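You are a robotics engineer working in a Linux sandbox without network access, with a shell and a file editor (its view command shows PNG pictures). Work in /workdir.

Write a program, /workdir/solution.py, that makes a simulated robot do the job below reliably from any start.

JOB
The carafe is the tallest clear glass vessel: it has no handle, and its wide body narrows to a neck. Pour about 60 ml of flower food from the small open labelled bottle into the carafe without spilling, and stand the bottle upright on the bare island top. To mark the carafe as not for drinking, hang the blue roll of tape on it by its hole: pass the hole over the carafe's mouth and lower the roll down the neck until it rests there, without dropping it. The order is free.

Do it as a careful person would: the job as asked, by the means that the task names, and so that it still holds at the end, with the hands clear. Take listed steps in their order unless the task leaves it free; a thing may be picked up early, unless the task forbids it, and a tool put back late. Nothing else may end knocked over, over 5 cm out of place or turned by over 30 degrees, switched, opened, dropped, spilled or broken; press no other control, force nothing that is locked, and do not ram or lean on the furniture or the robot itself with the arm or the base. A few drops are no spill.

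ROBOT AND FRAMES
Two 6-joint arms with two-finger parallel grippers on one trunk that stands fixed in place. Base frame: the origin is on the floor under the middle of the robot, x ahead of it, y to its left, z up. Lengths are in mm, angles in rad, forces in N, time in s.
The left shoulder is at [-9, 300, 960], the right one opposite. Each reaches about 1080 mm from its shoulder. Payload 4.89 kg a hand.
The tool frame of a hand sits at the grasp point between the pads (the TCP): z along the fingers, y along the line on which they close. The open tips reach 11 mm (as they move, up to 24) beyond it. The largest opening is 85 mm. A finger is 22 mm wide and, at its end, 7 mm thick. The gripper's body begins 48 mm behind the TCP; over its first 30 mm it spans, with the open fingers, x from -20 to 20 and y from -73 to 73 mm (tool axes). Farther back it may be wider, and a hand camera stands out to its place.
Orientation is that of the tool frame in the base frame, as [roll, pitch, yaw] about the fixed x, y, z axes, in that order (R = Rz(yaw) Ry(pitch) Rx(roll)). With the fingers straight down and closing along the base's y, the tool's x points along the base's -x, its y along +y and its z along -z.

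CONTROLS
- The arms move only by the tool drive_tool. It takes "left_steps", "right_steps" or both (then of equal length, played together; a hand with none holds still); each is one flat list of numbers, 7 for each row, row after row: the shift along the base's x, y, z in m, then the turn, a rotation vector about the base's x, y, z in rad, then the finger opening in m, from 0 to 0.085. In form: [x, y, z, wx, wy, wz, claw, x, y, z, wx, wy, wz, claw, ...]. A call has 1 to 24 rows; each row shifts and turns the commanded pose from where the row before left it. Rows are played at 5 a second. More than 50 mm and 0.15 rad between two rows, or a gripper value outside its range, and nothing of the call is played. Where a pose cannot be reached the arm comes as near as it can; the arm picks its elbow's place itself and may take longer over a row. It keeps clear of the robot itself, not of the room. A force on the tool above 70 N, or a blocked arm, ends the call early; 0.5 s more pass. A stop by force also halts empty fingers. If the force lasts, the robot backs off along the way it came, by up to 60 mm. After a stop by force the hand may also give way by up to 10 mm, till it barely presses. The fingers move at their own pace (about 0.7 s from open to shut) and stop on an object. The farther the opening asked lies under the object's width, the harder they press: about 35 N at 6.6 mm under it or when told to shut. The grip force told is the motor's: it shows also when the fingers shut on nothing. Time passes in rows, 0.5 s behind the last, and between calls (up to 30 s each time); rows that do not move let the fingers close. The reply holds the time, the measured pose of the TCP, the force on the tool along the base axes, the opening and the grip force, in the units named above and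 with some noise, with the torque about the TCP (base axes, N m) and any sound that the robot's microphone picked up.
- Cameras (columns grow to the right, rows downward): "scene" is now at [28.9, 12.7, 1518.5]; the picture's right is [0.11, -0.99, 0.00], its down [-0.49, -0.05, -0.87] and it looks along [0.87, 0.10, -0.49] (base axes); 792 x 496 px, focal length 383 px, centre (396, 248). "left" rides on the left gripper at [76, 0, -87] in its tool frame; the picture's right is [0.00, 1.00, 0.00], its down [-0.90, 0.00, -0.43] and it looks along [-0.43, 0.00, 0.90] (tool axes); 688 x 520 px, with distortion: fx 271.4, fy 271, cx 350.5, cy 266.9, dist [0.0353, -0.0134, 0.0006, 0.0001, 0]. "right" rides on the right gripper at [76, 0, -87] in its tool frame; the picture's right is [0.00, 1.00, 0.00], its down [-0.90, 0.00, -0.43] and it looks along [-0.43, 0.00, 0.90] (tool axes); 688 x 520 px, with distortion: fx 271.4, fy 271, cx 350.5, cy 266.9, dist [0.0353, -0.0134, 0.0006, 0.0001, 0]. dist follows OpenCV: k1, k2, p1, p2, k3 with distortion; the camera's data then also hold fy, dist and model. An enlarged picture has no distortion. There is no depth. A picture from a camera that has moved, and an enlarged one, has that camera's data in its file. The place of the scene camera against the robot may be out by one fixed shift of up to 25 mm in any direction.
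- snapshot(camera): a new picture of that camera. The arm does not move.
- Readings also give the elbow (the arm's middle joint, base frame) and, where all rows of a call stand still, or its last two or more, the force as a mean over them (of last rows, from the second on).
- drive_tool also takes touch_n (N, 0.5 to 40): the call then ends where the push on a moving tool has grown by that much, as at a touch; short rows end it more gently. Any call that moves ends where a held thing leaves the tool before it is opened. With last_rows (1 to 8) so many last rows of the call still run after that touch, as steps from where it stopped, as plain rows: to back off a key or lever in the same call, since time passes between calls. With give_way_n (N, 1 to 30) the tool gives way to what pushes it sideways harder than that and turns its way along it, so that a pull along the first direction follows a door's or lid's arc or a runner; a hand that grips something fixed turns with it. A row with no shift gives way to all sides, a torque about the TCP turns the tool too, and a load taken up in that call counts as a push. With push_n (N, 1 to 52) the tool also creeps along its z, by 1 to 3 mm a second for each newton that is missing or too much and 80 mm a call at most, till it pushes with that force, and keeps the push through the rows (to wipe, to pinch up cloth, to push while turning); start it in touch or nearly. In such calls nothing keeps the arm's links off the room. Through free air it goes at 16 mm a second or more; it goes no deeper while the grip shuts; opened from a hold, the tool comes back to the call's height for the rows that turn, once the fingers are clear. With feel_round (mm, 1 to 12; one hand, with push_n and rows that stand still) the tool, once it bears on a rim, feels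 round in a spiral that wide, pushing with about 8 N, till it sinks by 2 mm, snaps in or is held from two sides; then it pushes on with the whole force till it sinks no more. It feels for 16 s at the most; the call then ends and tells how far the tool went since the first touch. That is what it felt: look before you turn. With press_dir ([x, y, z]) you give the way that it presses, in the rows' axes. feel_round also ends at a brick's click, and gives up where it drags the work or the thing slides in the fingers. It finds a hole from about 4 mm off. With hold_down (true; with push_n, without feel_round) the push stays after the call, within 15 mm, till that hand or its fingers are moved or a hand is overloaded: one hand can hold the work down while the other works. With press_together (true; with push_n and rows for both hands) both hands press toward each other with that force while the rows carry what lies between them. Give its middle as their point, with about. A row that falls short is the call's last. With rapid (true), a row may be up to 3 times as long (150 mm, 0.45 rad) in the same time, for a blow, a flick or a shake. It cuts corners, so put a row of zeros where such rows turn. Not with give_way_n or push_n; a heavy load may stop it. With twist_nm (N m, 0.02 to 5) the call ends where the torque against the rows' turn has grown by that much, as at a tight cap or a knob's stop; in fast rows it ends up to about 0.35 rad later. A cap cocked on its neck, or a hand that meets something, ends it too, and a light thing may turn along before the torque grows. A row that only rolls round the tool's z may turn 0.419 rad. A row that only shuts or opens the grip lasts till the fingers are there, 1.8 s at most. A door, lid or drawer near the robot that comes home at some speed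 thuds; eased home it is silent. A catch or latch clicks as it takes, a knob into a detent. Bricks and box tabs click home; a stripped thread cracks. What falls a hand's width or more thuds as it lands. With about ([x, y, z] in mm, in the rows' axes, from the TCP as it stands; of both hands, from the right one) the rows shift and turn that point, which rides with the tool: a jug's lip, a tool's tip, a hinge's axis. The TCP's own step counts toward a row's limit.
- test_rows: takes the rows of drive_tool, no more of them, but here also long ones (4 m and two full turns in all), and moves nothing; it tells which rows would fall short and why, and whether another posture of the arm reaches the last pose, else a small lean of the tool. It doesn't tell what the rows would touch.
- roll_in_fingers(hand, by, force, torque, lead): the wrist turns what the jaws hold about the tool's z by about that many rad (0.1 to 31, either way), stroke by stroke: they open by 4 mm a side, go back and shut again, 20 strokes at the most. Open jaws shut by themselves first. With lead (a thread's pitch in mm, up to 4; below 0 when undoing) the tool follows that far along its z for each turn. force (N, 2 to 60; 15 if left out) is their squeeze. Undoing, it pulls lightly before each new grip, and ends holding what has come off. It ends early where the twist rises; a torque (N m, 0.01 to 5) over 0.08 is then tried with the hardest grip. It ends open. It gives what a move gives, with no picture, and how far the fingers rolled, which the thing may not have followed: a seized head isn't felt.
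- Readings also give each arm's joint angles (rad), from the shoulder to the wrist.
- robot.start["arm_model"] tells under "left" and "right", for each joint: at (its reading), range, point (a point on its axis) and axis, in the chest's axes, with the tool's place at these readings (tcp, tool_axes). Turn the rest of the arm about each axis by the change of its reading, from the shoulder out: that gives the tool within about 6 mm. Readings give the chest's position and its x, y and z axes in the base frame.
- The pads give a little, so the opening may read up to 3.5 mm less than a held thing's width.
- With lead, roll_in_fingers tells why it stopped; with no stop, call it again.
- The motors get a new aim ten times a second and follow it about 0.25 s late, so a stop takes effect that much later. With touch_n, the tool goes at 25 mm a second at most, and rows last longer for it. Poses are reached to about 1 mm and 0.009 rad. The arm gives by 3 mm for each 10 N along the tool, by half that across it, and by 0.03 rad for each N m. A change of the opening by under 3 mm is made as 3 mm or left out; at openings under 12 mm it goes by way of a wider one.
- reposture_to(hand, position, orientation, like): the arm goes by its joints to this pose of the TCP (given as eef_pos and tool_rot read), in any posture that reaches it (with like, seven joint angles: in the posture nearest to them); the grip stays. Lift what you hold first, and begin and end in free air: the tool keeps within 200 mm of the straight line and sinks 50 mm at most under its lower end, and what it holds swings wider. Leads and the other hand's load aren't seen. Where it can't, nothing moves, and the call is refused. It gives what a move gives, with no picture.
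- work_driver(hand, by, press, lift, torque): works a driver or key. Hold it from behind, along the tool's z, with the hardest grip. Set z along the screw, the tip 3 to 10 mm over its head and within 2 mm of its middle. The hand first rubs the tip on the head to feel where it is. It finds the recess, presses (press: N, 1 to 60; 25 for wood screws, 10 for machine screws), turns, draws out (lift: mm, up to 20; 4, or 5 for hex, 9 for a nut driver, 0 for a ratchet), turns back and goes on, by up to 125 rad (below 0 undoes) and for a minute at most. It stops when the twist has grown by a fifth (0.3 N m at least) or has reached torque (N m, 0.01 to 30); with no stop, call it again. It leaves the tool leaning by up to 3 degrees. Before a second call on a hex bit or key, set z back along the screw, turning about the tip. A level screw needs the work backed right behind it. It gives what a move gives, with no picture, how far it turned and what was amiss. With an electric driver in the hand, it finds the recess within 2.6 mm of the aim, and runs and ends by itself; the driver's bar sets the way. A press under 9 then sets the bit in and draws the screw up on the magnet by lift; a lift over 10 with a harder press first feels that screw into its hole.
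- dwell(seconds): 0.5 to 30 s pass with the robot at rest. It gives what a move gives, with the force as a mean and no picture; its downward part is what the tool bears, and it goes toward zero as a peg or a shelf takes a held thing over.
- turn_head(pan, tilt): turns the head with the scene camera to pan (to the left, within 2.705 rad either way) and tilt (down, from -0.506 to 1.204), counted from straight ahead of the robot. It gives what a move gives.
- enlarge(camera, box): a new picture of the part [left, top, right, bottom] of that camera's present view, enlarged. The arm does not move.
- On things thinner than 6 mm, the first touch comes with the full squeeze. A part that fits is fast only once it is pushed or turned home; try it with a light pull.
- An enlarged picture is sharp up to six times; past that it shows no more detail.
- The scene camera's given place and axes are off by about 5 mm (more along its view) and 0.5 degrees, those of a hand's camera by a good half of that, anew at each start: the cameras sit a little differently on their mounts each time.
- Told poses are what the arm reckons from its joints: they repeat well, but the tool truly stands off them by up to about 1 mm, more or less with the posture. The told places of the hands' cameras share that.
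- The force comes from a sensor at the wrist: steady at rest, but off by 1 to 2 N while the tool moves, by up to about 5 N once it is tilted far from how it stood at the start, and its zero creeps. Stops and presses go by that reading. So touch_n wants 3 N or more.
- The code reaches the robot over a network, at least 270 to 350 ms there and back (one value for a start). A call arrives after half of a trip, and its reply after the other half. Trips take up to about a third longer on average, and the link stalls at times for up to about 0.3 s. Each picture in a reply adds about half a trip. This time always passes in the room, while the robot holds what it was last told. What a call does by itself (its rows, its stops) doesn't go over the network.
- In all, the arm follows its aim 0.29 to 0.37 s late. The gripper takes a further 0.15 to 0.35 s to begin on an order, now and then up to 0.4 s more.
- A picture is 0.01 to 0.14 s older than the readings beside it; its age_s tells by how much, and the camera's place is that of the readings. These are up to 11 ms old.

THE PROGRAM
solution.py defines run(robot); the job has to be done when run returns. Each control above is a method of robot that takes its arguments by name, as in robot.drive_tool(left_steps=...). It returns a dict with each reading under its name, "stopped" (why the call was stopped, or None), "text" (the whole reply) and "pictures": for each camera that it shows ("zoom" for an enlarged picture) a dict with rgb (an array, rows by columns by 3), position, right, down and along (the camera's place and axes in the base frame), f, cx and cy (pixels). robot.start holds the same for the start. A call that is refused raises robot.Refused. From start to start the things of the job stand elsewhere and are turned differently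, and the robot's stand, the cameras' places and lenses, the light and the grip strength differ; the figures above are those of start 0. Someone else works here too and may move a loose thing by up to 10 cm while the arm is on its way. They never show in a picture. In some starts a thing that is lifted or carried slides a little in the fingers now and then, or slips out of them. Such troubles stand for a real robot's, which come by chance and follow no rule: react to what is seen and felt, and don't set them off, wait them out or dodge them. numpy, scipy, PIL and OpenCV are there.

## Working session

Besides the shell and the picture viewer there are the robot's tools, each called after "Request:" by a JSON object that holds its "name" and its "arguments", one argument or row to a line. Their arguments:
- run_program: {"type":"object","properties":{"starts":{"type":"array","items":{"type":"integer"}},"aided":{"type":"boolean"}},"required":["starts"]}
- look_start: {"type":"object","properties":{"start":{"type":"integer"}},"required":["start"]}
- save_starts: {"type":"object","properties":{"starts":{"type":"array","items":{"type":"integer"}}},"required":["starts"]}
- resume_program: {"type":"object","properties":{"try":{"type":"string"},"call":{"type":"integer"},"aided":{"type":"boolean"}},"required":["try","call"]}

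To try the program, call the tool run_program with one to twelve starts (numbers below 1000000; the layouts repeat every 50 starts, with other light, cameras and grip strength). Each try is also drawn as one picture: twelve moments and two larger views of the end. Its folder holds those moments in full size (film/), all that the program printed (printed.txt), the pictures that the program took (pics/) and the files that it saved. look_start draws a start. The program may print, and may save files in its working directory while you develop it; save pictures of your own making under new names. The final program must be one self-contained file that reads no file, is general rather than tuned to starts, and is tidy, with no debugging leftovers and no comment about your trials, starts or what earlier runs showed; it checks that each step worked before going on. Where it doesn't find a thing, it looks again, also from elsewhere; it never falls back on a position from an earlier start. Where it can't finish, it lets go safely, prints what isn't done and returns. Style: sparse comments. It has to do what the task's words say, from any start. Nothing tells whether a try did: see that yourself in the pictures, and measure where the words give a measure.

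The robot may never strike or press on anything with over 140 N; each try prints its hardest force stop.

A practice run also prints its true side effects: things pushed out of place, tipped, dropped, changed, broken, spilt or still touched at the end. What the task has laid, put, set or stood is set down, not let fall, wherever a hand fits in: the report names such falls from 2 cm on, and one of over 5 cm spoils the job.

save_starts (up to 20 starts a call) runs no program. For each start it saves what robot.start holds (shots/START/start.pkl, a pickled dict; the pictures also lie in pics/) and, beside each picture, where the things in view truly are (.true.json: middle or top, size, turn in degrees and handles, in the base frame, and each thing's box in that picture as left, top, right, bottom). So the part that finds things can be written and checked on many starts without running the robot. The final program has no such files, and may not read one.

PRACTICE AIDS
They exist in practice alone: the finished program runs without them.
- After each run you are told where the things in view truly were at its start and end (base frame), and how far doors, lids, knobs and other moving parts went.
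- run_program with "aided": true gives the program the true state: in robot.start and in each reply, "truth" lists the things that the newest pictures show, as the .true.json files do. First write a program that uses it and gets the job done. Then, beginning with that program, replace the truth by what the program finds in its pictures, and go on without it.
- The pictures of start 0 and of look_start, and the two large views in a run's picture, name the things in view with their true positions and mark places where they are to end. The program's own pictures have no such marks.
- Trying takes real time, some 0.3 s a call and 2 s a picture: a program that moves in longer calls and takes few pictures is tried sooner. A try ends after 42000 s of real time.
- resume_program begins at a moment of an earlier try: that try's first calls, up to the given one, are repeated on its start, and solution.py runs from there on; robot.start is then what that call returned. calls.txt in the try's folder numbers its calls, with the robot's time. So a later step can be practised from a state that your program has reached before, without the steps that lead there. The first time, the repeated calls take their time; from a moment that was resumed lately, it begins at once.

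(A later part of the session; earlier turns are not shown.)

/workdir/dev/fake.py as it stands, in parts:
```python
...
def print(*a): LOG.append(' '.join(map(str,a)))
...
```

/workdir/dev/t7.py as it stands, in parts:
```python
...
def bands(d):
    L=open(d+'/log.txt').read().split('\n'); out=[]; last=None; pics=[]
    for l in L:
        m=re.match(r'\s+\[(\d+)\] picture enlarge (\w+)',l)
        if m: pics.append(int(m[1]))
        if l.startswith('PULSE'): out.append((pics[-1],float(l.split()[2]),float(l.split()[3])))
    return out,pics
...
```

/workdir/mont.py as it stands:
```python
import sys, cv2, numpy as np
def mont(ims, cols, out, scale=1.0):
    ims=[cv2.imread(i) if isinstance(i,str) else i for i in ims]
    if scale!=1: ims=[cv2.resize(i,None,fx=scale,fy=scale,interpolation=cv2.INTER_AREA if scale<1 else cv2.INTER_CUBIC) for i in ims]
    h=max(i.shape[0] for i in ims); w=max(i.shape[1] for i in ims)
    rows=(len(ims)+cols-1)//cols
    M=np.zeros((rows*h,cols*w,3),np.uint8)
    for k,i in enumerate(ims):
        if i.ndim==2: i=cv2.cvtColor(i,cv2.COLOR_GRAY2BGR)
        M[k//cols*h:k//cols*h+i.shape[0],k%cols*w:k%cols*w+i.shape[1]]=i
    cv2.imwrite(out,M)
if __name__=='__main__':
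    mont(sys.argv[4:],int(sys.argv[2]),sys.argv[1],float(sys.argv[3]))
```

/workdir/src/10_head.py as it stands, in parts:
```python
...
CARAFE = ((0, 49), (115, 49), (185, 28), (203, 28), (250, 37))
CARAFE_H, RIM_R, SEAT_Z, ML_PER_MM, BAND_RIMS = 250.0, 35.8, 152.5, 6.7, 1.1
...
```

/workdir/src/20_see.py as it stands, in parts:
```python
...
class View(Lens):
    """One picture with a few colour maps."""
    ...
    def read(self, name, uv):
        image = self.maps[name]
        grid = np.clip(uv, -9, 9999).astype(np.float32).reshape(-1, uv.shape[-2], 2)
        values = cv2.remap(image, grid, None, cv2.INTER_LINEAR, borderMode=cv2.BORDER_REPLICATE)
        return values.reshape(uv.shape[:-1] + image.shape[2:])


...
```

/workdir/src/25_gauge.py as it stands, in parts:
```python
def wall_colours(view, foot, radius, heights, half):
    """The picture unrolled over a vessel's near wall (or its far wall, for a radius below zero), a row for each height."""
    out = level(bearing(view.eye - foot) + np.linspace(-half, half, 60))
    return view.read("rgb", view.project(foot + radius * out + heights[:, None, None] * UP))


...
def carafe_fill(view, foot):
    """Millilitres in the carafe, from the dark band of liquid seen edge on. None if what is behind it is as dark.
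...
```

```bash
cd /workdir && cat src/40_work.py
```

```text
# ---------------------------------------------------------------- moving and looking

FINDERS = {"carafe": find_carafe, "bottle": find_bottle, "roll": find_roll}
BEST_VIEW = {"carafe": (380, (48, 40, 58, 30)), "bottle": (280, (45, 50, 40, 32)), "roll": (320, (55, 65, 45, 75, 35))}

IN_HAND = {"bottle": (label_outline, BOTTLE_R, LABEL_TOP), "roll": (roll_outline, ROLL_R, ROLL_H)}


class Trouble(Exception):
    """A step did not work."""


def best_of(options, score, least, what):
    options = list(options)
    scores = [score(option) for option in options]
    if not options or max(scores) < least:
        raise Trouble("there is no room to " + what)
    return options[int(np.argmax(scores))]


def middle_of(name, foot):
    return foot + PROFILES[name][-1][0] * (0.65 if name == "carafe" else 0.5) * UP


class Worker(Room):
    def __init__(self, robot):
        self.robot = robot
        self.left, self.right = Arm("left", robot.start), Arm("right", robot.start)
        self.first_poses = {"left": self.left.pose, "right": self.right.pose}
        self.finders = dict(FINDERS)
        super().__init__([self.left, self.right])

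    def call(self, name, **arguments):
        try:
            reply = getattr(self.robot, name)(**arguments)
        except self.robot.Refused as refusal:
            raise Trouble(f"{name} was refused: {refusal}") from refusal
        for arm in self.arms:
            arm.update(reply)
        return reply

    def drive(self, arm, rows, **options):
        """True if a touch that was asked for ended the call."""
        steps = [float(value) for row in rows for value in (*row, arm.claw / 1000)]
        stopped = self.call("drive_tool", **{arm.side + "_steps": steps}, **options)["stopped"]
        if stopped:
            arm.aim = arm.pose
            if "touch_n" not in options or "as much as was asked" not in stopped:
                raise Trouble(stopped)
        return bool(stopped)

    def play(self, arm, poses, **options):
        """Drive through the poses, one a row. Half of the last miss is made up for, so that none builds up."""
        for part in np.array_split(poses, (len(poses) + 23) // 24):
            spin = turn_between(arm.aim[:3, :3], arm.pose[:3, :3])
            start = pose((arm.aim[:3, 3] + arm.pose[:3, 3]) / 2, turn(spin / 2) @ arm.aim[:3, :3])
            rows = [(*(b[:3, 3] - a[:3, 3]) / 1000, *turn_between(a[:3, :3], b[:3, :3])) for a, b in zip([start, *part], part)]
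            arm.aim = part[-1]
            if self.drive(arm, rows, **options):
                return True
            if np.linalg.norm(arm.pose[:3, 3] - arm.aim[:3, 3]) > 8:
                arm.aim = arm.pose
                raise Trouble(f"the {arm.side} hand did not get where it was sent")
        return False

    def move(self, arm, *path, step=25.0, swing=0.1, ramp=2, **options):
        return self.play(arm, spaced([arm.aim, *path], step, swing, ramp)[1:], **options)

    def set_claw(self, arm, opening):
        if opening != arm.claw:
            arm.claw = opening
            self.drive(arm, np.zeros((2, 6)))

    def travel(self, arm, goal):
        if np.allclose(goal, arm.pose, atol=0.02):
            return
        path = self.route(arm, goal)
        if path is None:
            self.doubt = {name: min(doubt, 12.0) for name, doubt in self.doubt.items()}
            path = self.route(arm, goal)
        if path is None:
            raise Trouble(f"there is no free way for the {arm.side} hand")
        if arm.load:
            self.move(arm, *path, step=28, swing=0.09, ramp=4)
        else:
            self.move(arm, *path, step=42, swing=0.13)

    def let_go(self, arm):
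        """Open a little and draw the fingers out along their own line, if there is room behind."""
        arm.load = None
        self.set_claw(arm, max(arm.claw, min(arm.width + 9, 85.0), 20.0))
        back = moved(arm.aim, -60 * arm.aim[:3, 2])
        if self.gap_along(arm, [arm.pose, back], (*self.shapes, "island")) > 0:
            self.move(arm, back, step=10)

    def park(self, arm):
        self.travel(arm, arm.home(arm.flip))

    def posture(self, arm, flip):
        """Take the wrist through its singularity, high up and clear of everything."""
        if arm.flip != flip:
            joints = arm.inverse(arm.home(-1), -1)[0]
            before, after = (np.r_[joints[:4], 0.45 * sign, 0.6] for sign in (-flip, flip))
            self.travel(arm, arm.forward(before)[0][0])
            goal = arm.forward(after)[0][0]
            self.call("reposture_to", hand=arm.side, position=goal[:3, 3].tolist(), like=np.insert(after, 2, 0).tolist(),
                      orientation=Rotation.from_matrix(goal[:3, :3]).as_euler("xyz").tolist())
            arm.aim = arm.pose
        if arm.flip != flip:
            raise Trouble(f"the {arm.side} arm did not change its posture")

    def lens(self, arm):
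        if arm is None:
            return Lens(self.call("snapshot", camera="scene")["pictures"]["scene"])
        return Lens(self.robot.start["pictures"][arm.side], arm.pose @ np.linalg.inv(self.first_poses[arm.side]))

    def zoom(self, arm, points):
        """A picture of these points by that arm's camera, or by the head's if there is no arm."""
        reply = self.call("enlarge", camera=arm.side if arm else "scene", box=self.lens(arm).box(points))
        return View(reply["pictures"]["zoom"], pose(arm.pose[:3, :3] @ arm.camera_shift if arm else 0))

    def viewpoint(self, arm, target, name, distances, elevations, tried=(), other=None, leads=(10,)):
        """A pose for the hand's camera to see the target from, unlike those tried. Choices are listed best first.

        Elevations are in degrees, and so are leads, the angles by which the line of sight is nearer to the fingers.
        """
        poses, costs = [], []
        for (i, distance), (j, elevation), k in itertools.product(enumerate(distances), enumerate(elevations), range(-6, 7)):
            heading, pitch = bearing(target - arm.base) + 0.25 * k, deg(elevation)
            sight = tool(heading, pitch)[:, 2]
            eye = target - distance * sight
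            cost = 2 * self.hidden(eye, target, name, arm) + 8 * i + 16 * j
            cost += sum(80 * max(0.0, 1 - np.linalg.norm(sight - unit(target - old)) / 0.7) for old in tried)
            for roll, lead in itertools.product(deg([0, 180, 90, -90]), deg(leads)):
                axes = tool(heading, pitch, roll) @ turn([0, lead, 0])
                poses.append(pose(eye - axes @ CAMERA, axes))
                costs.append(cost + 10 * lead)
        joints = arm.inverse(poses)
        gaps = np.concatenate([self.gaps(arm, part, other=other) for part in np.array_split(joints, 8)])
        costs += 5 * np.nan_to_num(abs(joints - arm.joints)).sum(1) + 2 * np.maximum(55 - gaps, 0) + 1e4 * (gaps < 15)
        if costs.min() > 1e4:
            raise Trouble(f"the {arm.side} camera cannot be brought to see the {name}")
        return poses[int(np.argmin(costs))]

    def note(self, name, foot, doubt):
        self.things[name], self.doubt[name] = foot, doubt
        self.lost.discard(name)

    def knows(self, name):
        return name in self.things and self.doubt[name] < 10

    def survey(self):
        """A first look from the head, good to a few centimetres."""
        for arm in self.arms:
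            self.park(arm)
        self.call("turn_head", pan=0.0, tilt=0.62)
        corners = [(x, y, self.top + z) for x in (REACH[0] + 60, REACH[1]) for y in REACH[2:] for z in (0, CARAFE_H)]
        view = self.zoom(None, corners)
        for name in self.standing():
            foot = self.finders[name](view, REACH, self.top)
            if foot is not None:
                self.note(name, foot, 35.0)
        if self.things and not self.edge_sure:
            self.edge, self.inward = find_edge(view, max(self.things.values(), key=lambda p: p[0]), 300) or (self.edge, X)

    def spot(self, arm, name, ranges=(30, 150)):
        """Look for a thing from where the camera is. Gives how far it is from where it was thought to be, or None."""
        old = self.things.get(name)
        for radius in ranges if old is not None else ():
            radius += self.doubt[name]
            view = self.zoom(arm, around(old, radius + PROFILES[name][0][1], 0, PROFILES[name][-1][0] + 5))
            foot = self.finders[name](view, near(old, radius), self.top)
            if foot is not None:
                self.note(name, foot, 4.0)
                return apart(foot, old)
        return None

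    def confirm(self, arm, name, within):
        """A last look before closing in."""
        shift = self.spot(arm, name, (14,))
        if shift is None:
            self.doubt[name] = 60.0
        if shift is None or shift > within:
            raise Trouble(f"the {name} is not where it was")

    def locate(self, arm, name):
        """Find a thing from close by; if it is not there, from other sides and over the whole worktop."""
        tried = []
        for attempt in range(6):
            eyes = self.other(arm) if attempt % 3 == 2 and not self.other(arm).load else arm
            distance, elevations = BEST_VIEW[name]
            target = middle_of(name, self.things.get(name, self.edge + 180 * self.inward))
            self.travel(eyes, self.viewpoint(eyes, target, name, distance + 100 * (attempt > 0) + np.array([0, 70]), elevations, tried))
            if self.spot(eyes, name) is not None:
                return
            view = View(self.call("snapshot", camera=eyes.side)["pictures"][eyes.side])
            foot = self.finders[name](view, REACH, self.top)
            if foot is not None:
                self.note(name, foot, 15.0)
                if self.spot(eyes, name) is not None:
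                    return
            tried.append(view.eye)
            self.things.pop(name, None)
        self.lost.add(name)
        raise Trouble(f"the {name} is nowhere to be seen")

    def mark_carafe(self, marked):
        """Book the roll as hanging on the carafe, where it is the easier one to see, or as lying about."""
        self.finders["carafe"] = find_marked_carafe if marked else find_carafe
        self.shapes = {"carafe": CARAFE_WITH_ROLL, "bottle": BOTTLE} if marked else dict(PROFILES)
        self.things.pop("roll", None)

    def load_as_seen(self, arm):
        """The load's pose in the tool as the hand's own camera sees it, or None if it is only felt."""
        held, (outline, radius, height) = arm.pose @ arm.grip, IN_HAND[arm.load]
        view = self.zoom(arm, around(0 * UP, radius + 14, -10, height + 10) @ held[:3, :3].T + held[:3, 3])
        for swings, reach in (((0,), 6), ((0, 0.2, -0.2, 0.45, -0.45), 14)):
            guesses = [arm.pose @ pose(0, turn(swing * Y)) @ arm.grip for swing in swings]
            fits = [fit(view, outline, g[:3, 3], g[:3, 2], (X, Y, UP), g[:3, :2].T, reach) for g in guesses]
            foot, axis, seen = max(fits, key=lambda f: f[2])
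            if seen > 0.62:
                break
        print("   in hand", arm.load, round(seen, 2), (foot - arm.pose[:3, 3]) @ arm.pose[:3, :3], np.degrees(axis @ arm.pose[:3, :3]), arm.width)
        if seen < 0.45:
            self.call("dwell", seconds=0.5)
        if arm.width < 8:
            name, arm.load = arm.load, None
            self.note(name, at_height(held[:3, 3], self.top), 60.0)
            raise Trouble(f"the {name} slipped out of the hand")
        return None if seen < 0.45 else np.linalg.inv(arm.pose) @ pose(foot, held[:3, :3] @ tipping(axis @ held[:3, :3]))

    def hold(self, arm, name, grip):
        """Book a fresh grip. If its picture differs only a little from it, that is the camera's error."""
        arm.load, arm.grip, arm.bias = name, grip, np.eye(4)
        seen = self.load_as_seen(arm)
        if seen is not None:
            shift = grip[:3, 3] - seen[:3, 3]
            if np.linalg.norm(arm.camera_shift + shift) > 16:
                arm.grip = seen
            else:
                arm.camera_shift, arm.bias = arm.camera_shift + shift, grip @ np.linalg.inv(moved(seen, shift))
        print("   camera shift", arm.camera_shift)

    def check_load(self, arm):
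        """Look how the load sits now, as it may have slid."""
        seen = self.load_as_seen(arm)
        if seen is not None:
            arm.grip = arm.bias @ seen

    def locate_edge(self, arm, y):
        """The front edge near y, seen from straight above."""
        for shift in (0, 70, -70):
            guess = at_height(self.edge, self.top) + (y + shift - self.edge[1]) * np.cross(UP, self.inward)
            self.travel(arm, self.viewpoint(arm, guess, "edge", (300, 380), (90,)))
            view = self.zoom(arm, around(guess, 130, 0, 0))
            found = find_edge(view, guess + 70 * self.inward, 110)
            if found and abs(self.depth(found[0])) < 60:
                self.edge, self.inward = found
                self.edge_sure = True
                return
        raise Trouble("the island's front edge is not to be seen")
```

```bash
cd /workdir && cat src/50_roll.py; cat build.sh dev/harness.py dev/dry.py dev/fakegauge.py dev/t8.py dev/t7.py
```

```text
# ---------------------------------------------------------------- the roll of tape

WALL, INSIDE_EDGE, TIP_RADIUS = ROLL_R - HOLE_R + 1.3, 22.0, 44.0


class Hanging:
    """The hole barely passes the carafe's mouth, so no finger may be in it.

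    The roll is first laid over the island's front edge by its wall, and then taken by its two faces.
    """

    def __init__(self, worker):
        self.w, self.arm, self.eyes = worker, worker.left, worker.right
        self.ledge = None

    def missing(self):
        return [] if "roll" not in self.w.shapes else ["the roll of tape does not hang on the carafe"]

    def held(self):
        return (self.arm.pose @ self.arm.grip)[:3, 3]

    def face_grasp(self, foot):
        """The roomiest pose to take the overhanging roll by its faces, and the room on the way to it."""
        options = []
        for slant in deg([0, 20, -20]):
            axes = tool(bearing(self.w.inward) + slant, 0, deg(90))
            grasp = pose(foot + (ROLL_H / 2 + 0.5) * UP - (TIP_RADIUS + tip_reach(ROLL_H)) * axes[:, 2], axes)
            path = [moved(grasp, 120 * UP - 60 * axes[:, 2]), moved(grasp, -60 * axes[:, 2]), grasp]
            gap = self.w.gap_along(self.arm, path, ("roll", "island"), flip=-1)
            options.append((grasp, min(gap, 30) - 25 * abs(slant)))
        return max(options, key=lambda option: option[1])

    def find_ledge(self):
        """A free place on the front edge, near the roll."""
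        w, foot = self.w, self.w.things["roll"]
        along = np.cross(UP, w.inward)
        first = at_height(w.edge, w.top) + INSIDE_EDGE * w.inward - w.edge[1] * along

        def score(spot):
            free = min((w.gap_to(name, spot + 12 * UP) for name in ("carafe", "bottle") if name in w.things), default=999)
            return min(free - ROLL_R, 90, 3 * self.face_grasp(spot)[1]) - 0.05 * abs(spot[1] - foot[1])
        return best_of((first + y * along for y in np.arange(20, 460, 20)), score, 0, "lay the roll on the edge")

    def take_by_wall(self):
        w, arm = self.w, self.arm
        w.park(self.eyes)
        w.posture(arm, 1)
        w.locate(arm, "roll")
        if not w.edge_sure:
            w.locate_edge(arm, self.find_ledge()[1])
        self.ledge = self.find_ledge()
        w.set_claw(arm, 46)
        height, radius = tip_reach(WALL) + 3, ROLL_R - WALL / 2

        def grasp(option, over):
            axes = tool(option[0], deg(90))
            return pose(w.things["roll"] + (height + over) * UP - option[1] * radius * axes[:, 1], axes)

        def score(option):
            gap = w.gap_along(arm, [grasp(option, 70), grasp(option, 0)], ("roll", "island"))
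            return min(gap, 50) - 6 * abs(option[0] - option[1] * np.pi / 2)
        option = best_of(itertools.product(deg(np.arange(-120, 121, 20)), (1, -1)), score, -10, "take the roll")
        w.travel(arm, grasp(option, 60))
        w.confirm(arm, "roll", 25)
        w.move(arm, grasp(option, 28), step=10, touch_n=6)
        w.confirm(arm, "roll", 8)
        w.move(arm, grasp(option, 5), step=5, touch_n=4)
        touched = w.move(arm, grasp(option, -14), step=2, ramp=1, touch_n=4)
        top = arm.pose[2, 3] - tip_reach(arm.width)
        print("touch", touched, top)
        if not touched or abs(top - w.top) > 12:
            raise Trouble("the fingers did not come down beside the roll's wall")
        w.top, w.things = top, {name: at_height(foot, top) for name, foot in w.things.items()}
        w.move(arm, grasp(option, 0), step=5)
        w.set_claw(arm, 0)
        if abs(arm.width - WALL) > 5:
            raise Trouble("the fingers missed the roll's wall")
        w.hold(arm, "roll", pose([0, option[1] * radius, arm.pose[2, 3] - top], np.diag([1, -1, -1])))
        w.move(arm, moved(arm.aim, 30 * UP), step=8)

    def lay_on_edge(self):
        w, arm, spot = self.w, self.arm, self.ledge
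        heading = bearing(w.inward) + (np.sign(arm.grip[1, 3]) * np.pi / 2 if arm.flip > 0 else 0)
        w.travel(arm, arm.carrying(spot + 30 * UP, heading))
        w.check_load(arm)
        w.move(arm, arm.carrying(spot + 4 * UP, heading), step=6, touch_n=4)
        touched = w.move(arm, arm.carrying(spot - 6 * UP, heading), step=1.5, ramp=1, touch_n=3)
        w.check_load(arm)
        if not touched or w.depth(self.held()) < 10:
            raise Trouble("the roll does not rest on the edge")
        w.note("roll", at_height(self.held(), w.top), 2.0)
        w.set_claw(arm, 44)
        w.let_go(arm)

    def take_by_faces(self):
        w, arm, foot = self.w, self.arm, self.w.things["roll"]
        w.posture(arm, -1)
        w.set_claw(arm, 50)
        grasp = self.face_grasp(foot)[0]
        w.travel(arm, moved(grasp, -60 * grasp[:3, 2]))
        for short in (25, 0):
            view = w.zoom(arm, around(foot, 70, -10, 35))
            seen_at, _, seen = fit(view, roll_outline, foot, shifts=(X, Y, UP))
            print("   on the edge", seen_at - foot, seen)
            if seen < 0.6 or np.linalg.norm(seen_at - foot) > 12:
                w.doubt["roll"] = 60.0
                raise Trouble("the roll no longer lies where it was put")
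            w.move(arm, moved(grasp, -short * grasp[:3, 2]), step=10)
        w.set_claw(arm, 0)
        if abs(arm.width - ROLL_H) > 4:
            raise Trouble("the fingers missed the roll's faces")
        across = (foot - arm.pose[:3, 3]) @ arm.pose[:3, :3]
        w.hold(arm, "roll", pose([across[0], -ROLL_H / 2, across[2]], turn([-np.pi / 2, 0, 0])))
        w.move(arm, moved(arm.aim, 25 * UP), step=6)
        w.check_load(arm)

    def bring_over_mouth(self):
        """Bring the roll over the carafe and the other hand's camera over both. Gives the heading and the rim as seen."""
        w, arm, eyes = self.w, self.arm, self.eyes
        foot, high = w.things["carafe"], w.top + CARAFE_H + 65

        def stops(heading):
            aside = at_height(foot, high) - 140 * level(heading)
            places = (aside, at_height(foot, high), foot + SEAT_Z * UP, foot + SEAT_Z * UP - 70 * level(heading))
            return [arm.carrying(place, heading) for place in places]

        def score(heading):
            return min(w.gap_along(arm, stops(heading), ("carafe",)), 60) - 15 * abs(heading - bearing(foot - arm.base))
        heading = best_of(deg(np.arange(-90, 50, 10)), score, -5, "lower the roll over the carafe")
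        aside, over = stops(heading)[:2]
        if self.held()[2] < w.top + 60:
            inward = moved(arm.aim, 55 * w.inward + 55 * UP)
            rise = [arm.aim, inward, moved(inward, (high - self.held()[2] - 55) * UP)]
            if w.gap_along(arm, rise, ("island",)) > 25:
                w.move(arm, *rise[1:], step=18)
        w.travel(arm, aside)
        w.check_load(arm)
        w.posture(eyes, 1)
        w.travel(eyes, w.viewpoint(eyes, foot + CARAFE_H * UP, "carafe", (230, 280), (90, 82, 74, 66, 58, 50),
                                   other=arm.inverse(over)[0], leads=(10, 38)))
        view = w.zoom(eyes, around(foot, 65, CARAFE_H, CARAFE_H + 30))
        guess = find_carafe(view, near(foot, 25), w.top)
        rim, _, seen = fit(view, rim_outline, foot if guess is None else guess, shifts=(X, Y, UP), reach=5)
        print("   rim", rim, seen, "elevation", np.degrees(lean(unit(view.eye - foot - CARAFE_H * UP))))
        if seen < 0.6 or abs(rim[2] - w.top) > 15:
            w.doubt["carafe"] = 60.0
            raise Trouble("the carafe is not where it was")
        w.note("carafe", set_at(view, rim, w.top, CARAFE_H), 2.0)
        return heading, rim

    def offset(self, rim):
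        """How far the hole's middle is from the mouth's, both taken from one picture."""
        w, held = self.w, self.held()
        view = w.zoom(self.eyes, around(w.things["carafe"], 65, held[2] - w.top, max(held[2] - w.top + ROLL_H, CARAFE_H)))
        hole, _, seen = fit(view, roll_outline, held, shifts=(X, Y, UP))
        mouth, _, mouth_seen = fit(view, rim_outline, rim, reach=2.5)
        print("   offset", set_at(view, hole, held[2], ROLL_H) - set_at(view, rim, w.top, CARAFE_H), round(seen, 2), mouth - rim, round(mouth_seen, 2))
        if seen < 0.45:
            w.check_load(self.arm)
            raise Trouble("the roll is not seen over the carafe")
        if mouth_seen < 0.25:
            w.doubt["carafe"] = 60.0
            raise Trouble("the carafe's mouth is not seen in the roll's hole")
        mouth = mouth if mouth_seen > 0.6 and apart(mouth, rim) > 0.5 else rim
        return at_height(set_at(view, hole, held[2], ROLL_H) - set_at(view, mouth, w.top, CARAFE_H), 0)

    def sink(self, height, step):
        """Lower the roll till its under side is that high over the worktop. True if it touched before."""
        drop = self.w.top + height - self.held()[2]
        return drop < -0.5 and self.w.move(self.arm, moved(self.arm.aim, drop * UP), step=step, ramp=1, touch_n=3)

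    def thread(self):
        w, arm = self.w, self.arm
        heading, rim = self.bring_over_mouth()
        foot = w.things["carafe"]
        w.move(arm, *(arm.carrying(foot + (CARAFE_H + over) * UP, heading) for over in (65, 25)), step=20)
        w.check_load(arm)
        w.move(arm, arm.carrying(foot + (CARAFE_H + 6) * UP, heading), step=5, touch_n=4)
        for attempt in range(14):
            lead = 0.8 * (attempt > 2) * level(2.4 * attempt)
            for _ in range(4):
                miss = self.offset(rim) - lead
                if np.linalg.norm(miss) < 0.45:
                    break
                w.move(arm, moved(arm.aim, -0.8 * miss), step=3, ramp=1)
            if not (self.sink(CARAFE_H - 6, 1.0) or self.sink(CARAFE_H - ROLL_H - 4, 2.0) or self.sink(SEAT_Z + 9, 4.0)):
                self.sink(SEAT_Z - 8, 1.0)
            print("   sank to", self.held()[2] - w.top)
            if self.held()[2] < w.top + SEAT_Z + 8:
                return
            w.move(arm, moved(arm.aim, 2.5 * UP), step=2)
        raise Trouble("the roll does not pass the carafe's mouth")

    def release(self):
        """Let go, and see that the roll lies round the neck, low down and level."""
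        w, arm = self.w, self.arm
        w.note("carafe", at_height(self.held(), w.top), 2.0)
        w.let_go(arm)
        w.mark_carafe(True)
        try:
            if w.spot(arm, "carafe") is None:
                w.locate(arm, "carafe")
        except Trouble as trouble:
            w.mark_carafe(False)
            raise Trouble("the roll is not seen on the carafe's neck") from trouble

    def work(self):
        w, arm = self.w, self.arm
        if not w.knows("carafe"):
            w.locate(self.eyes, "carafe")
        if not arm.load:
            self.take_by_wall()
        if arm.flip > 0:
            self.lay_on_edge()
            self.take_by_faces()
        self.thread()
        self.release()

    def recover(self):
        w, arm = self.w, self.arm
        if not arm.load or arm.width < 8:
            w.let_go(arm)
        elif apart(self.held(), w.things.get("carafe", w.edge)) < 30:
            w.move(arm, moved(arm.aim, (w.top + CARAFE_H + 60 - self.held()[2]) * UP), step=4, touch_n=5)

    def give_up(self):
        if self.arm.load:
            self.lay_on_edge()
#!/bin/sh
# usage: build.sh [extra dev files...]
cd /workdir; cat src/[0-9]*.py "$@" > solution.py; python3 -m py_compile solution.py && wc -l solution.py
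# ---- development harness (never part of the final program)
import pickle
np.set_printoptions(precision=2, suppress=True, linewidth=200)
import builtins
def print(*a, **k):
    with open("log.txt", "a") as f:
        builtins.print(*a, file=f)
_call = Worker.call
_seen = {}
_count = [0]
_state = {"clock": 0}
def _logged(self, name, **arguments):
    reply = _call(self, name, **arguments)
    _count[0] += 1
    _state.update({k: v for k, v in reply.items() if k != "pictures"})
    for key, picture in reply.get("pictures", {}).items():
        with open(f"p{_count[0]:03d}.pkl", "wb") as f:
            pickle.dump((picture, dict(_state), dict(self.things), [(a.load, a.grip) for a in self.arms]), f)
        print(f"  [{_count[0]}] picture", name, arguments.get("camera"), "t", _state["clock"])
    if reply.get("stopped"):
        print(f"  [{_count[0]}] stopped:", reply["stopped"][:150])
    for t in reply.get("truth", []):
        if t["name"] in ("carafe", "masking tape", "bottle of flower food"):
            now = (t["centre"], t.get("tilt"))
            if _seen.get(t["name"]) != now:
                _seen[t["name"]] = now
                print("      truth", t["name"], *now, "t", _state["clock"])
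    return reply
Worker.call = _logged
_note = Worker.note
def _noted(self, name, foot, doubt):
    print("   note", name, foot, doubt)
    _note(self, name, foot, doubt)
Worker.note = _noted
def _dry(self):
    self.band(); self.w.check_load(self.arm); self.w.confirm(self.eyes,"carafe",12); self.poured = 60
Pouring.pour = _dry
_tip = Pouring.tip_to
Pouring.tip_to = lambda self, tilt: _tip(self, min(tilt, 8))
def carafe_fill(empty,view,foot): return (S.ml0-S.ml,0,0)
exec(open('/workdir/dev/t7.py').read().split("if __name__")[0])
ref={28:67,30:66,31:57,32:65,33:59,26:57,34:54,29:52,36:46,1:60.6}
for d in sorted(glob.glob('/workdir/runs/025_*'))+['/workdir/runs/020_start1']:
    B,pics=bands(d); k=int(d.split('start')[1]); s=f'{k:2d} ref {ref.get(k,0):4.0f} '
    e=[p for p in pics if p<B[0][0]][-4 if k!=1 else -3]
    for i,t,ml in [(e,0,0)]+B:
        pic,state,things,loads=pickle.load(open(f'{d}/p{i:03d}.pkl','rb')); v=View(pic); foot=things['carafe']
        s+=f'| {t:.1f} '+' '.join('None' if x is None else f'{x:2.0f}' for x in (carafe_fill(v,foot+o) for o in ([0,0,0],[3,4,4],[-3,-4,-4])))
    print(s)
s=''
for d in sorted(glob.glob('/workdir/runs/02[12]_*')):
    B,pics=bands(d)
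    for i in pics:
        pic,state,things,loads=pickle.load(open(f'{d}/p{i:03d}.pkl','rb'))
        if abs(pic['position'][2]-912)<8 and loads[1][0]=='bottle' and pic['f']>1200: s+=f" {carafe_fill(View(pic),things['carafe'])}"
print('dry',s)
exec(open('/workdir/dev/ld.py').read())
import re
def bands(d):
    L=open(d+'/log.txt').read().split('\n'); out=[]; last=None; pics=[]
    for l in L:
        m=re.match(r'\s+\[(\d+)\] picture enlarge (\w+)',l)
        if m: pics.append(int(m[1]))
        if l.startswith('PULSE'): out.append((pics[-1],float(l.split()[2]),float(l.split()[3])))
    return out,pics
if __name__=='__main__':
    ims=[]
    for d in sorted(glob.glob('/workdir/runs/025_*')):
        B,pics=bands(d)
        for i,t,ml in (B[0],B[-1]):
            pic,state,things,loads=pickle.load(open(f'{d}/p{i:03d}.pkl','rb')); v=View(pic); foot=things['carafe']
            h=np.arange(-4,30,.15); im=cv2.resize((np.clip(wall_colours(v,foot,47.5,h,1.1)*1.3,0,1)[::-1,:,::-1]*255).astype(np.uint8),(240,len(h)))
            cv2.putText(im,f"{d.split('start')[1]} {ml:.0f}",(2,16),0,.6,(0,255,255),2); ims.append(im)
    mont(ims,6,'/workdir/v/m.png',1)
```

```bash
cd /workdir && cat dev/ld.py dev/ed.py && cat > dev/t9.py <<'EOF'
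exec(open('/workdir/dev/t7.py').read().split("if __name__")[0])
def stats(view,foot):
    heights = np.arange(-6, 34, 0.1)
    red = np.median(wall_colours(view, foot, CARAFE[0][1] - 1.5, heights, 0.8)[..., 0], axis=1)
    smooth = ndimage.uniform_filter1d(red, 20)
    core = int(np.argmin(smooth + (heights < 2) + (heights > 20)))
    return smooth[core], np.percentile(red, 75), heights[core]
ims=[]
for d in sorted(glob.glob('/workdir/runs/02[12]_*')):
    B,pics=bands(d)
    for i in pics:
        pic,state,things,loads=pickle.load(open(f'{d}/p{i:03d}.pkl','rb'))
        if abs(pic['position'][2]-912)<8 and loads[1][0]=='bottle' and pic['f']>1200:
            v=View(pic); foot=things['carafe']; a,b,c=stats(v,foot); r=carafe_fill(v,foot)
            print(d[-12:],i,round(a,2),round(b,2),round(a/b,2),round(c,1),r)
            if a/b<0.6:
                im=cv2.resize(pic['rgb'][:,:,::-1],(480,260)); cv2.putText(im,f"{d[-8:]} {a/b:.2f}",(2,16),0,.6,(0,255,255),2); ims.append(im)
for d in sorted(glob.glob('/workdir/runs/025_*')):
    B,pics=bands(d)
    print(d[-12:],[ (round(ml),round(float(np.divide(*stats(View(p[0]),p[2]['carafe'])[:2])),2)) for i,t,ml in B for p in [pickle.load(open(f'{d}/p{i:03d}.pkl','rb'))]])
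for d in ['/workdir/runs/025_start28','/workdir/runs/025_start29']:
    B,pics=bands(d); pic=pickle.load(open(f'{d}/p{B[-1][0]:03d}.pkl','rb'))[0]; ims.append(cv2.resize(pic['rgb'][:,:,::-1],(480,260)))
mont(ims,3,'/workdir/v/m.png',1)
EOF
python3 dev/t9.py
```

```text
import glob,pickle,sys,os,time
sys.path.insert(0,'/workdir')
from mont import mont
exec(''.join(open(f).read() for f in sorted(glob.glob('/workdir/src/[0-9]*.py'))))
np.set_printoptions(precision=1,suppress=True,linewidth=200)
def LP(p): return pickle.load(open(p,'rb'))[0]
def truth_of(d):
    T={}
    for f in('truth','truth2'):
        for t in pickle.load(open(f'{d}/{f}.pkl','rb')): T[t['name'].split()[0]]=np.r_[(t.get('centre') or t['top'])[:2],900.]
    T['roll']=T['masking']
    return T
SURV=sorted(glob.glob('/workdir/runs/00[89]_*')+glob.glob('/workdir/runs/010_*'),key=lambda d:int(d.split('start')[1]))
def draw(view,outline,foot,axis=UP,im=None,col=(0,255,255)):
    im=(view.rgb[...,::-1]*255).astype(np.uint8).copy() if im is None else im
    F=tipping(axis)
    for l in outline((view.eye-foot)@F):
        for u in view.project(foot+l[0]@F.T): cv2.circle(im,(int(round(u[0])),int(round(u[1]))),1,col,-1)
    return im
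def strip(views,foot,prof=None,tag=''):
    h=np.arange(-4,42,.1); parts=[cv2.resize((np.clip(wall_colours(v,foot,47.5,h,.8)*1.3,0,1)[::-1,:,::-1]*255).astype(np.uint8),(90,len(h))) for v in views]
    g=np.full((len(h),70,3),255,np.uint8); cv2.line(g,(30,0),(30,len(h)),(200,200,200))
    if prof is not None: cv2.polylines(g,[np.c_[5+50*prof,np.arange(len(h))[::-1]].astype(np.int32)],False,(0,0,255),1)
    for z in range(0,42,5): cv2.putText(g,str(z),(52,int((42-z)*10)+4),0,.35,(0,0,0),1)
    im=np.hstack(parts+[g]); cv2.putText(im,tag,(2,16),0,.5,(0,255,255),2); return im
def worker_at(path, k=0):
    pic,state,things,loads=pickle.load(open(path,'rb'))
    st=pickle.load(open(f'/workdir/shots/{k}/start.pkl','rb'))
    class R: start=st; Refused=Exception
    w=Worker(R)
    for a,(l,g) in zip(w.arms,loads): a.update(state); a.aim=a.pose; a.load,a.grip=l,g; a.claw=a.width if not l else 0
    for n,f in things.items(): w.note(n,f,4.0)
    return w
def sub(f,a,b,n=1):
    s=open(f).read(); assert s.count(a)>=1,(f,a); open(f,'w').write(s.replace(a,b) if n==0 else s.replace(a,b,n))
def between(f,a,b,new):
    s=open(f).read(); i=s.index(a); j=s.index(b,i) if b else len(s); open(f,'w').write(s[:i]+new+s[j:])
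/021_start12 101 0.41 0.82 0.49 10.7 0.0
/021_start16 92 0.38 0.89 0.43 6.4 0.0
s/021_start2 92 0.53 0.53 1.0 2.1 0.0
s/021_start2 94 0.41 0.55 0.74 5.5 0.0
s/021_start2 96 0.55 0.55 1.0 2.1 0.0
/021_start22 91 0.39 0.39 1.0 20.0 0.0
/021_start22 93 0.29 0.48 0.6 13.1 0.0
/021_start22 95 0.36 0.36 0.99 2.1 0.0
/021_start23 102 0.87 0.87 1.0 20.0 0.0
/021_start23 104 0.31 0.7 0.45 14.0 0.0
/021_start23 106 0.83 0.83 1.0 16.8 0.0
/021_start25 94 0.31 0.74 0.42 14.5 30.150000000000002
s/021_start8 99 0.31 0.8 0.38 11.6 38.190000000000005
/022_start10 90 0.28 0.45 0.61 12.2 0.0
/022_start13 95 0.35 0.58 0.62 5.3 0.0
/022_start17 100 0.3 0.55 0.56 12.7 0.0
s/022_start3 95 0.29 0.54 0.53 6.2 0.0
s/022_start5 100 0.37 0.77 0.48 14.7 0.0
s/022_start6 88 0.35 0.69 0.51 11.9 0.0
s/022_start7 92 0.39 0.55 0.71 11.8 0.0
s/022_start9 95 0.42 0.83 0.51 14.6 0.0
/025_start11 [(25, 0.23), (48, 0.23), (64, 0.23)]
/025_start18 [(28, 0.31), (52, 0.3), (64, 0.3)]
/025_start26 [(45, 0.3), (62, 0.3)]
/025_start27 [(21, 0.61), (46, 0.33), (60, 0.33)]
/025_start28 [(28, 0.3), (54, 0.3), (66, 0.29)]
/025_start29 [(30, 0.26), (60, 0.27)]
/025_start30 [(16, 0.28), (47, 0.25), (66, 0.25)]
/025_start31 [(34, 0.33), (58, 0.32)]
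/025_start32 [(27, 0.28), (54, 0.27), (62, 0.27)]
/025_start33 [(45, 0.29), (56, 0.3)]
/025_start34 [(40, 0.33), (63, 0.35)]
/025_start36 [(31, 0.2), (62, 0.2)]
```

View /workdir/v/m.png

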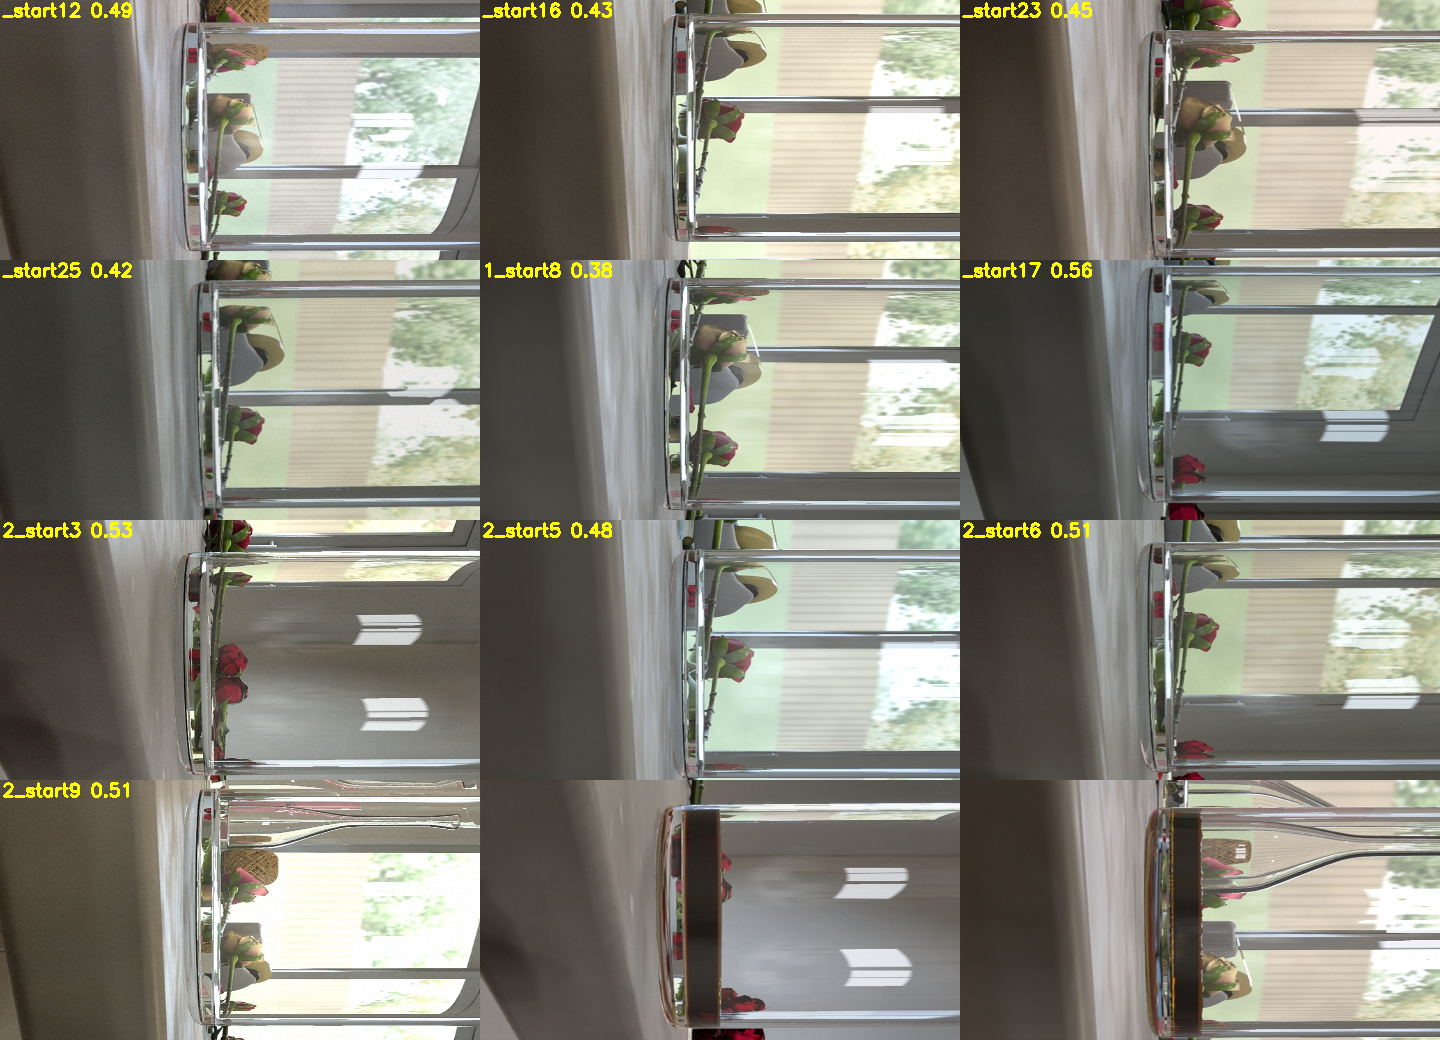

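```bash
cd /workdir && cat > dev/t10.py <<'EOF'
exec(open('/workdir/dev/t7.py').read().split("if __name__")[0])
def cf(view, foot, pc):
    step = 0.1
    heights = np.arange(-6, 34, step)
    red = np.percentile(wall_colours(view, foot, CARAFE[0][1] - 1.5, heights, 0.8)[..., 0], pc, axis=1)
    smooth = ndimage.uniform_filter1d(red, 20)
    core = int(np.argmin(smooth + (heights < 2) + (heights > 20)))
    dark, light = smooth[core], np.percentile(red, 75)
    runs, _ = ndimage.label(red < dark + 0.2 * (light - dark))
    depth = step * np.sum(runs == runs[core]) + BAND_RIMS
    return dark/light, depth*ML_PER_MM
dry=[]
for d in sorted(glob.glob('/workdir/runs/02[12]_*')):
    B,pics=bands(d)
    for i in pics:
        pic,state,things,loads=pickle.load(open(f'{d}/p{i:03d}.pkl','rb'))
        if abs(pic['position'][2]-912)<8 and loads[1][0]=='bottle' and pic['f']>1200:
            v=View(pic); foot=things['carafe']; dry.append([cf(v,foot,pc)[0] for pc in (50,65,75,85)])
ref={28:67,30:66,31:57,32:65,33:59,26:57,34:54,29:52,36:46,1:60.6}
for d in sorted(glob.glob('/workdir/runs/025_*'))+['/workdir/runs/020_start1']:
    B,pics=bands(d); k=int(d.split('start')[1])
    for i,t,ml in B:
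        p=pickle.load(open(f'{d}/p{i:03d}.pkl','rb'))
        print(k,ref.get(k),round(t,1),' | '.join('%.2f %3.0f'%cf(View(p[0]),p[2]['carafe'],pc) for pc in (50,65,75,85)))
np.set_printoptions(precision=2); print(np.sort(np.array(dry),0)[:6])
EOF
python3 dev/t10.py
```

```text
11 None 94.8 0.23  29 | 0.25  30 | 0.20  30 | 0.20  30
11 None 97.3 0.23  50 | 0.24  51 | 0.20  51 | 0.19  52
11 None 98.6 0.23  65 | 0.24  66 | 0.20  66 | 0.20  66
18 None 94.7 0.31  29 | 0.21  31 | 0.22  31 | 0.22  31
18 None 97.2 0.30  50 | 0.21  54 | 0.22  54 | 0.22  53
18 None 98.2 0.30  61 | 0.21  65 | 0.21  65 | 0.21  64
26 57 89.9 0.30  40 | 0.29  38 | 0.29  38 | 0.29  38
26 57 91.7 0.30  56 | 0.29  56 | 0.29  56 | 0.29  56
27 None 94.9 0.61  17 | 0.59  17 | 0.57  18 | 0.57  18
27 None 97.4 0.33  47 | 0.32  47 | 0.31  47 | 0.31  47
27 None 99.1 0.33  60 | 0.32  61 | 0.31  61 | 0.31  61
28 67 92.6 0.30  30 | 0.29  30 | 0.30  31 | 0.31  31
28 67 95.1 0.30  52 | 0.29  52 | 0.30  52 | 0.30  52
28 67 95.8 0.29  62 | 0.29  63 | 0.29  64 | 0.30  64
29 52 94.4 0.26  33 | 0.25  32 | 0.25  32 | 0.28  31
29 52 96.9 0.27  55 | 0.26  55 | 0.26  54 | 0.27  54
30 66 92.3 0.28  23 | 0.32  19 | 0.36  18 | 0.39  17
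30 66 94.8 0.25  52 | 0.24  52 | 0.24  51 | 0.24  51
30 66 96.3 0.25  66 | 0.23  67 | 0.23  67 | 0.23  66
31 57 91.7 0.33  34 | 0.31  34 | 0.33  35 | 0.28  36
31 57 94.2 0.32  57 | 0.31  58 | 0.33  58 | 0.28  60
32 65 91.4 0.28  29 | 0.28  29 | 0.27  29 | 0.24  28
32 65 93.9 0.27  53 | 0.28  53 | 0.27  53 | 0.24  52
32 65 94.6 0.27  63 | 0.27  63 | 0.27  64 | 0.24  62
33 59 90.2 0.29  39 | 0.29  39 | 0.28  38 | 0.28  38
33 59 92.0 0.30  58 | 0.29  58 | 0.29  57 | 0.28  54
34 54 93.7 0.33  33 | 0.32  34 | 0.33  33 | 0.35  33
34 54 96.1 0.35  56 | 0.34  55 | 0.35  54 | 0.36  41
36 46 94.8 0.20  31 | 0.21  31 | 0.21  30 | 0.22  30
36 46 97.3 0.20  54 | 0.20  54 | 0.20  54 | 0.21  54
1 60.6 91.9 0.25  38 | 0.26  38 | 0.24  39 | 0.25  38
1 60.6 94.4 0.24  59 | 0.24  59 | 0.22  60 | 0.24  60
[[0.38 0.43 0.44 0.49]
 [0.42 0.44 0.46 0.52]
 [0.43 0.44 0.49 0.52]
 [0.45 0.46 0.5  0.53]
 [0.48 0.48 0.51 0.56]
 [0.49 0.51 0.51 0.57]]
```

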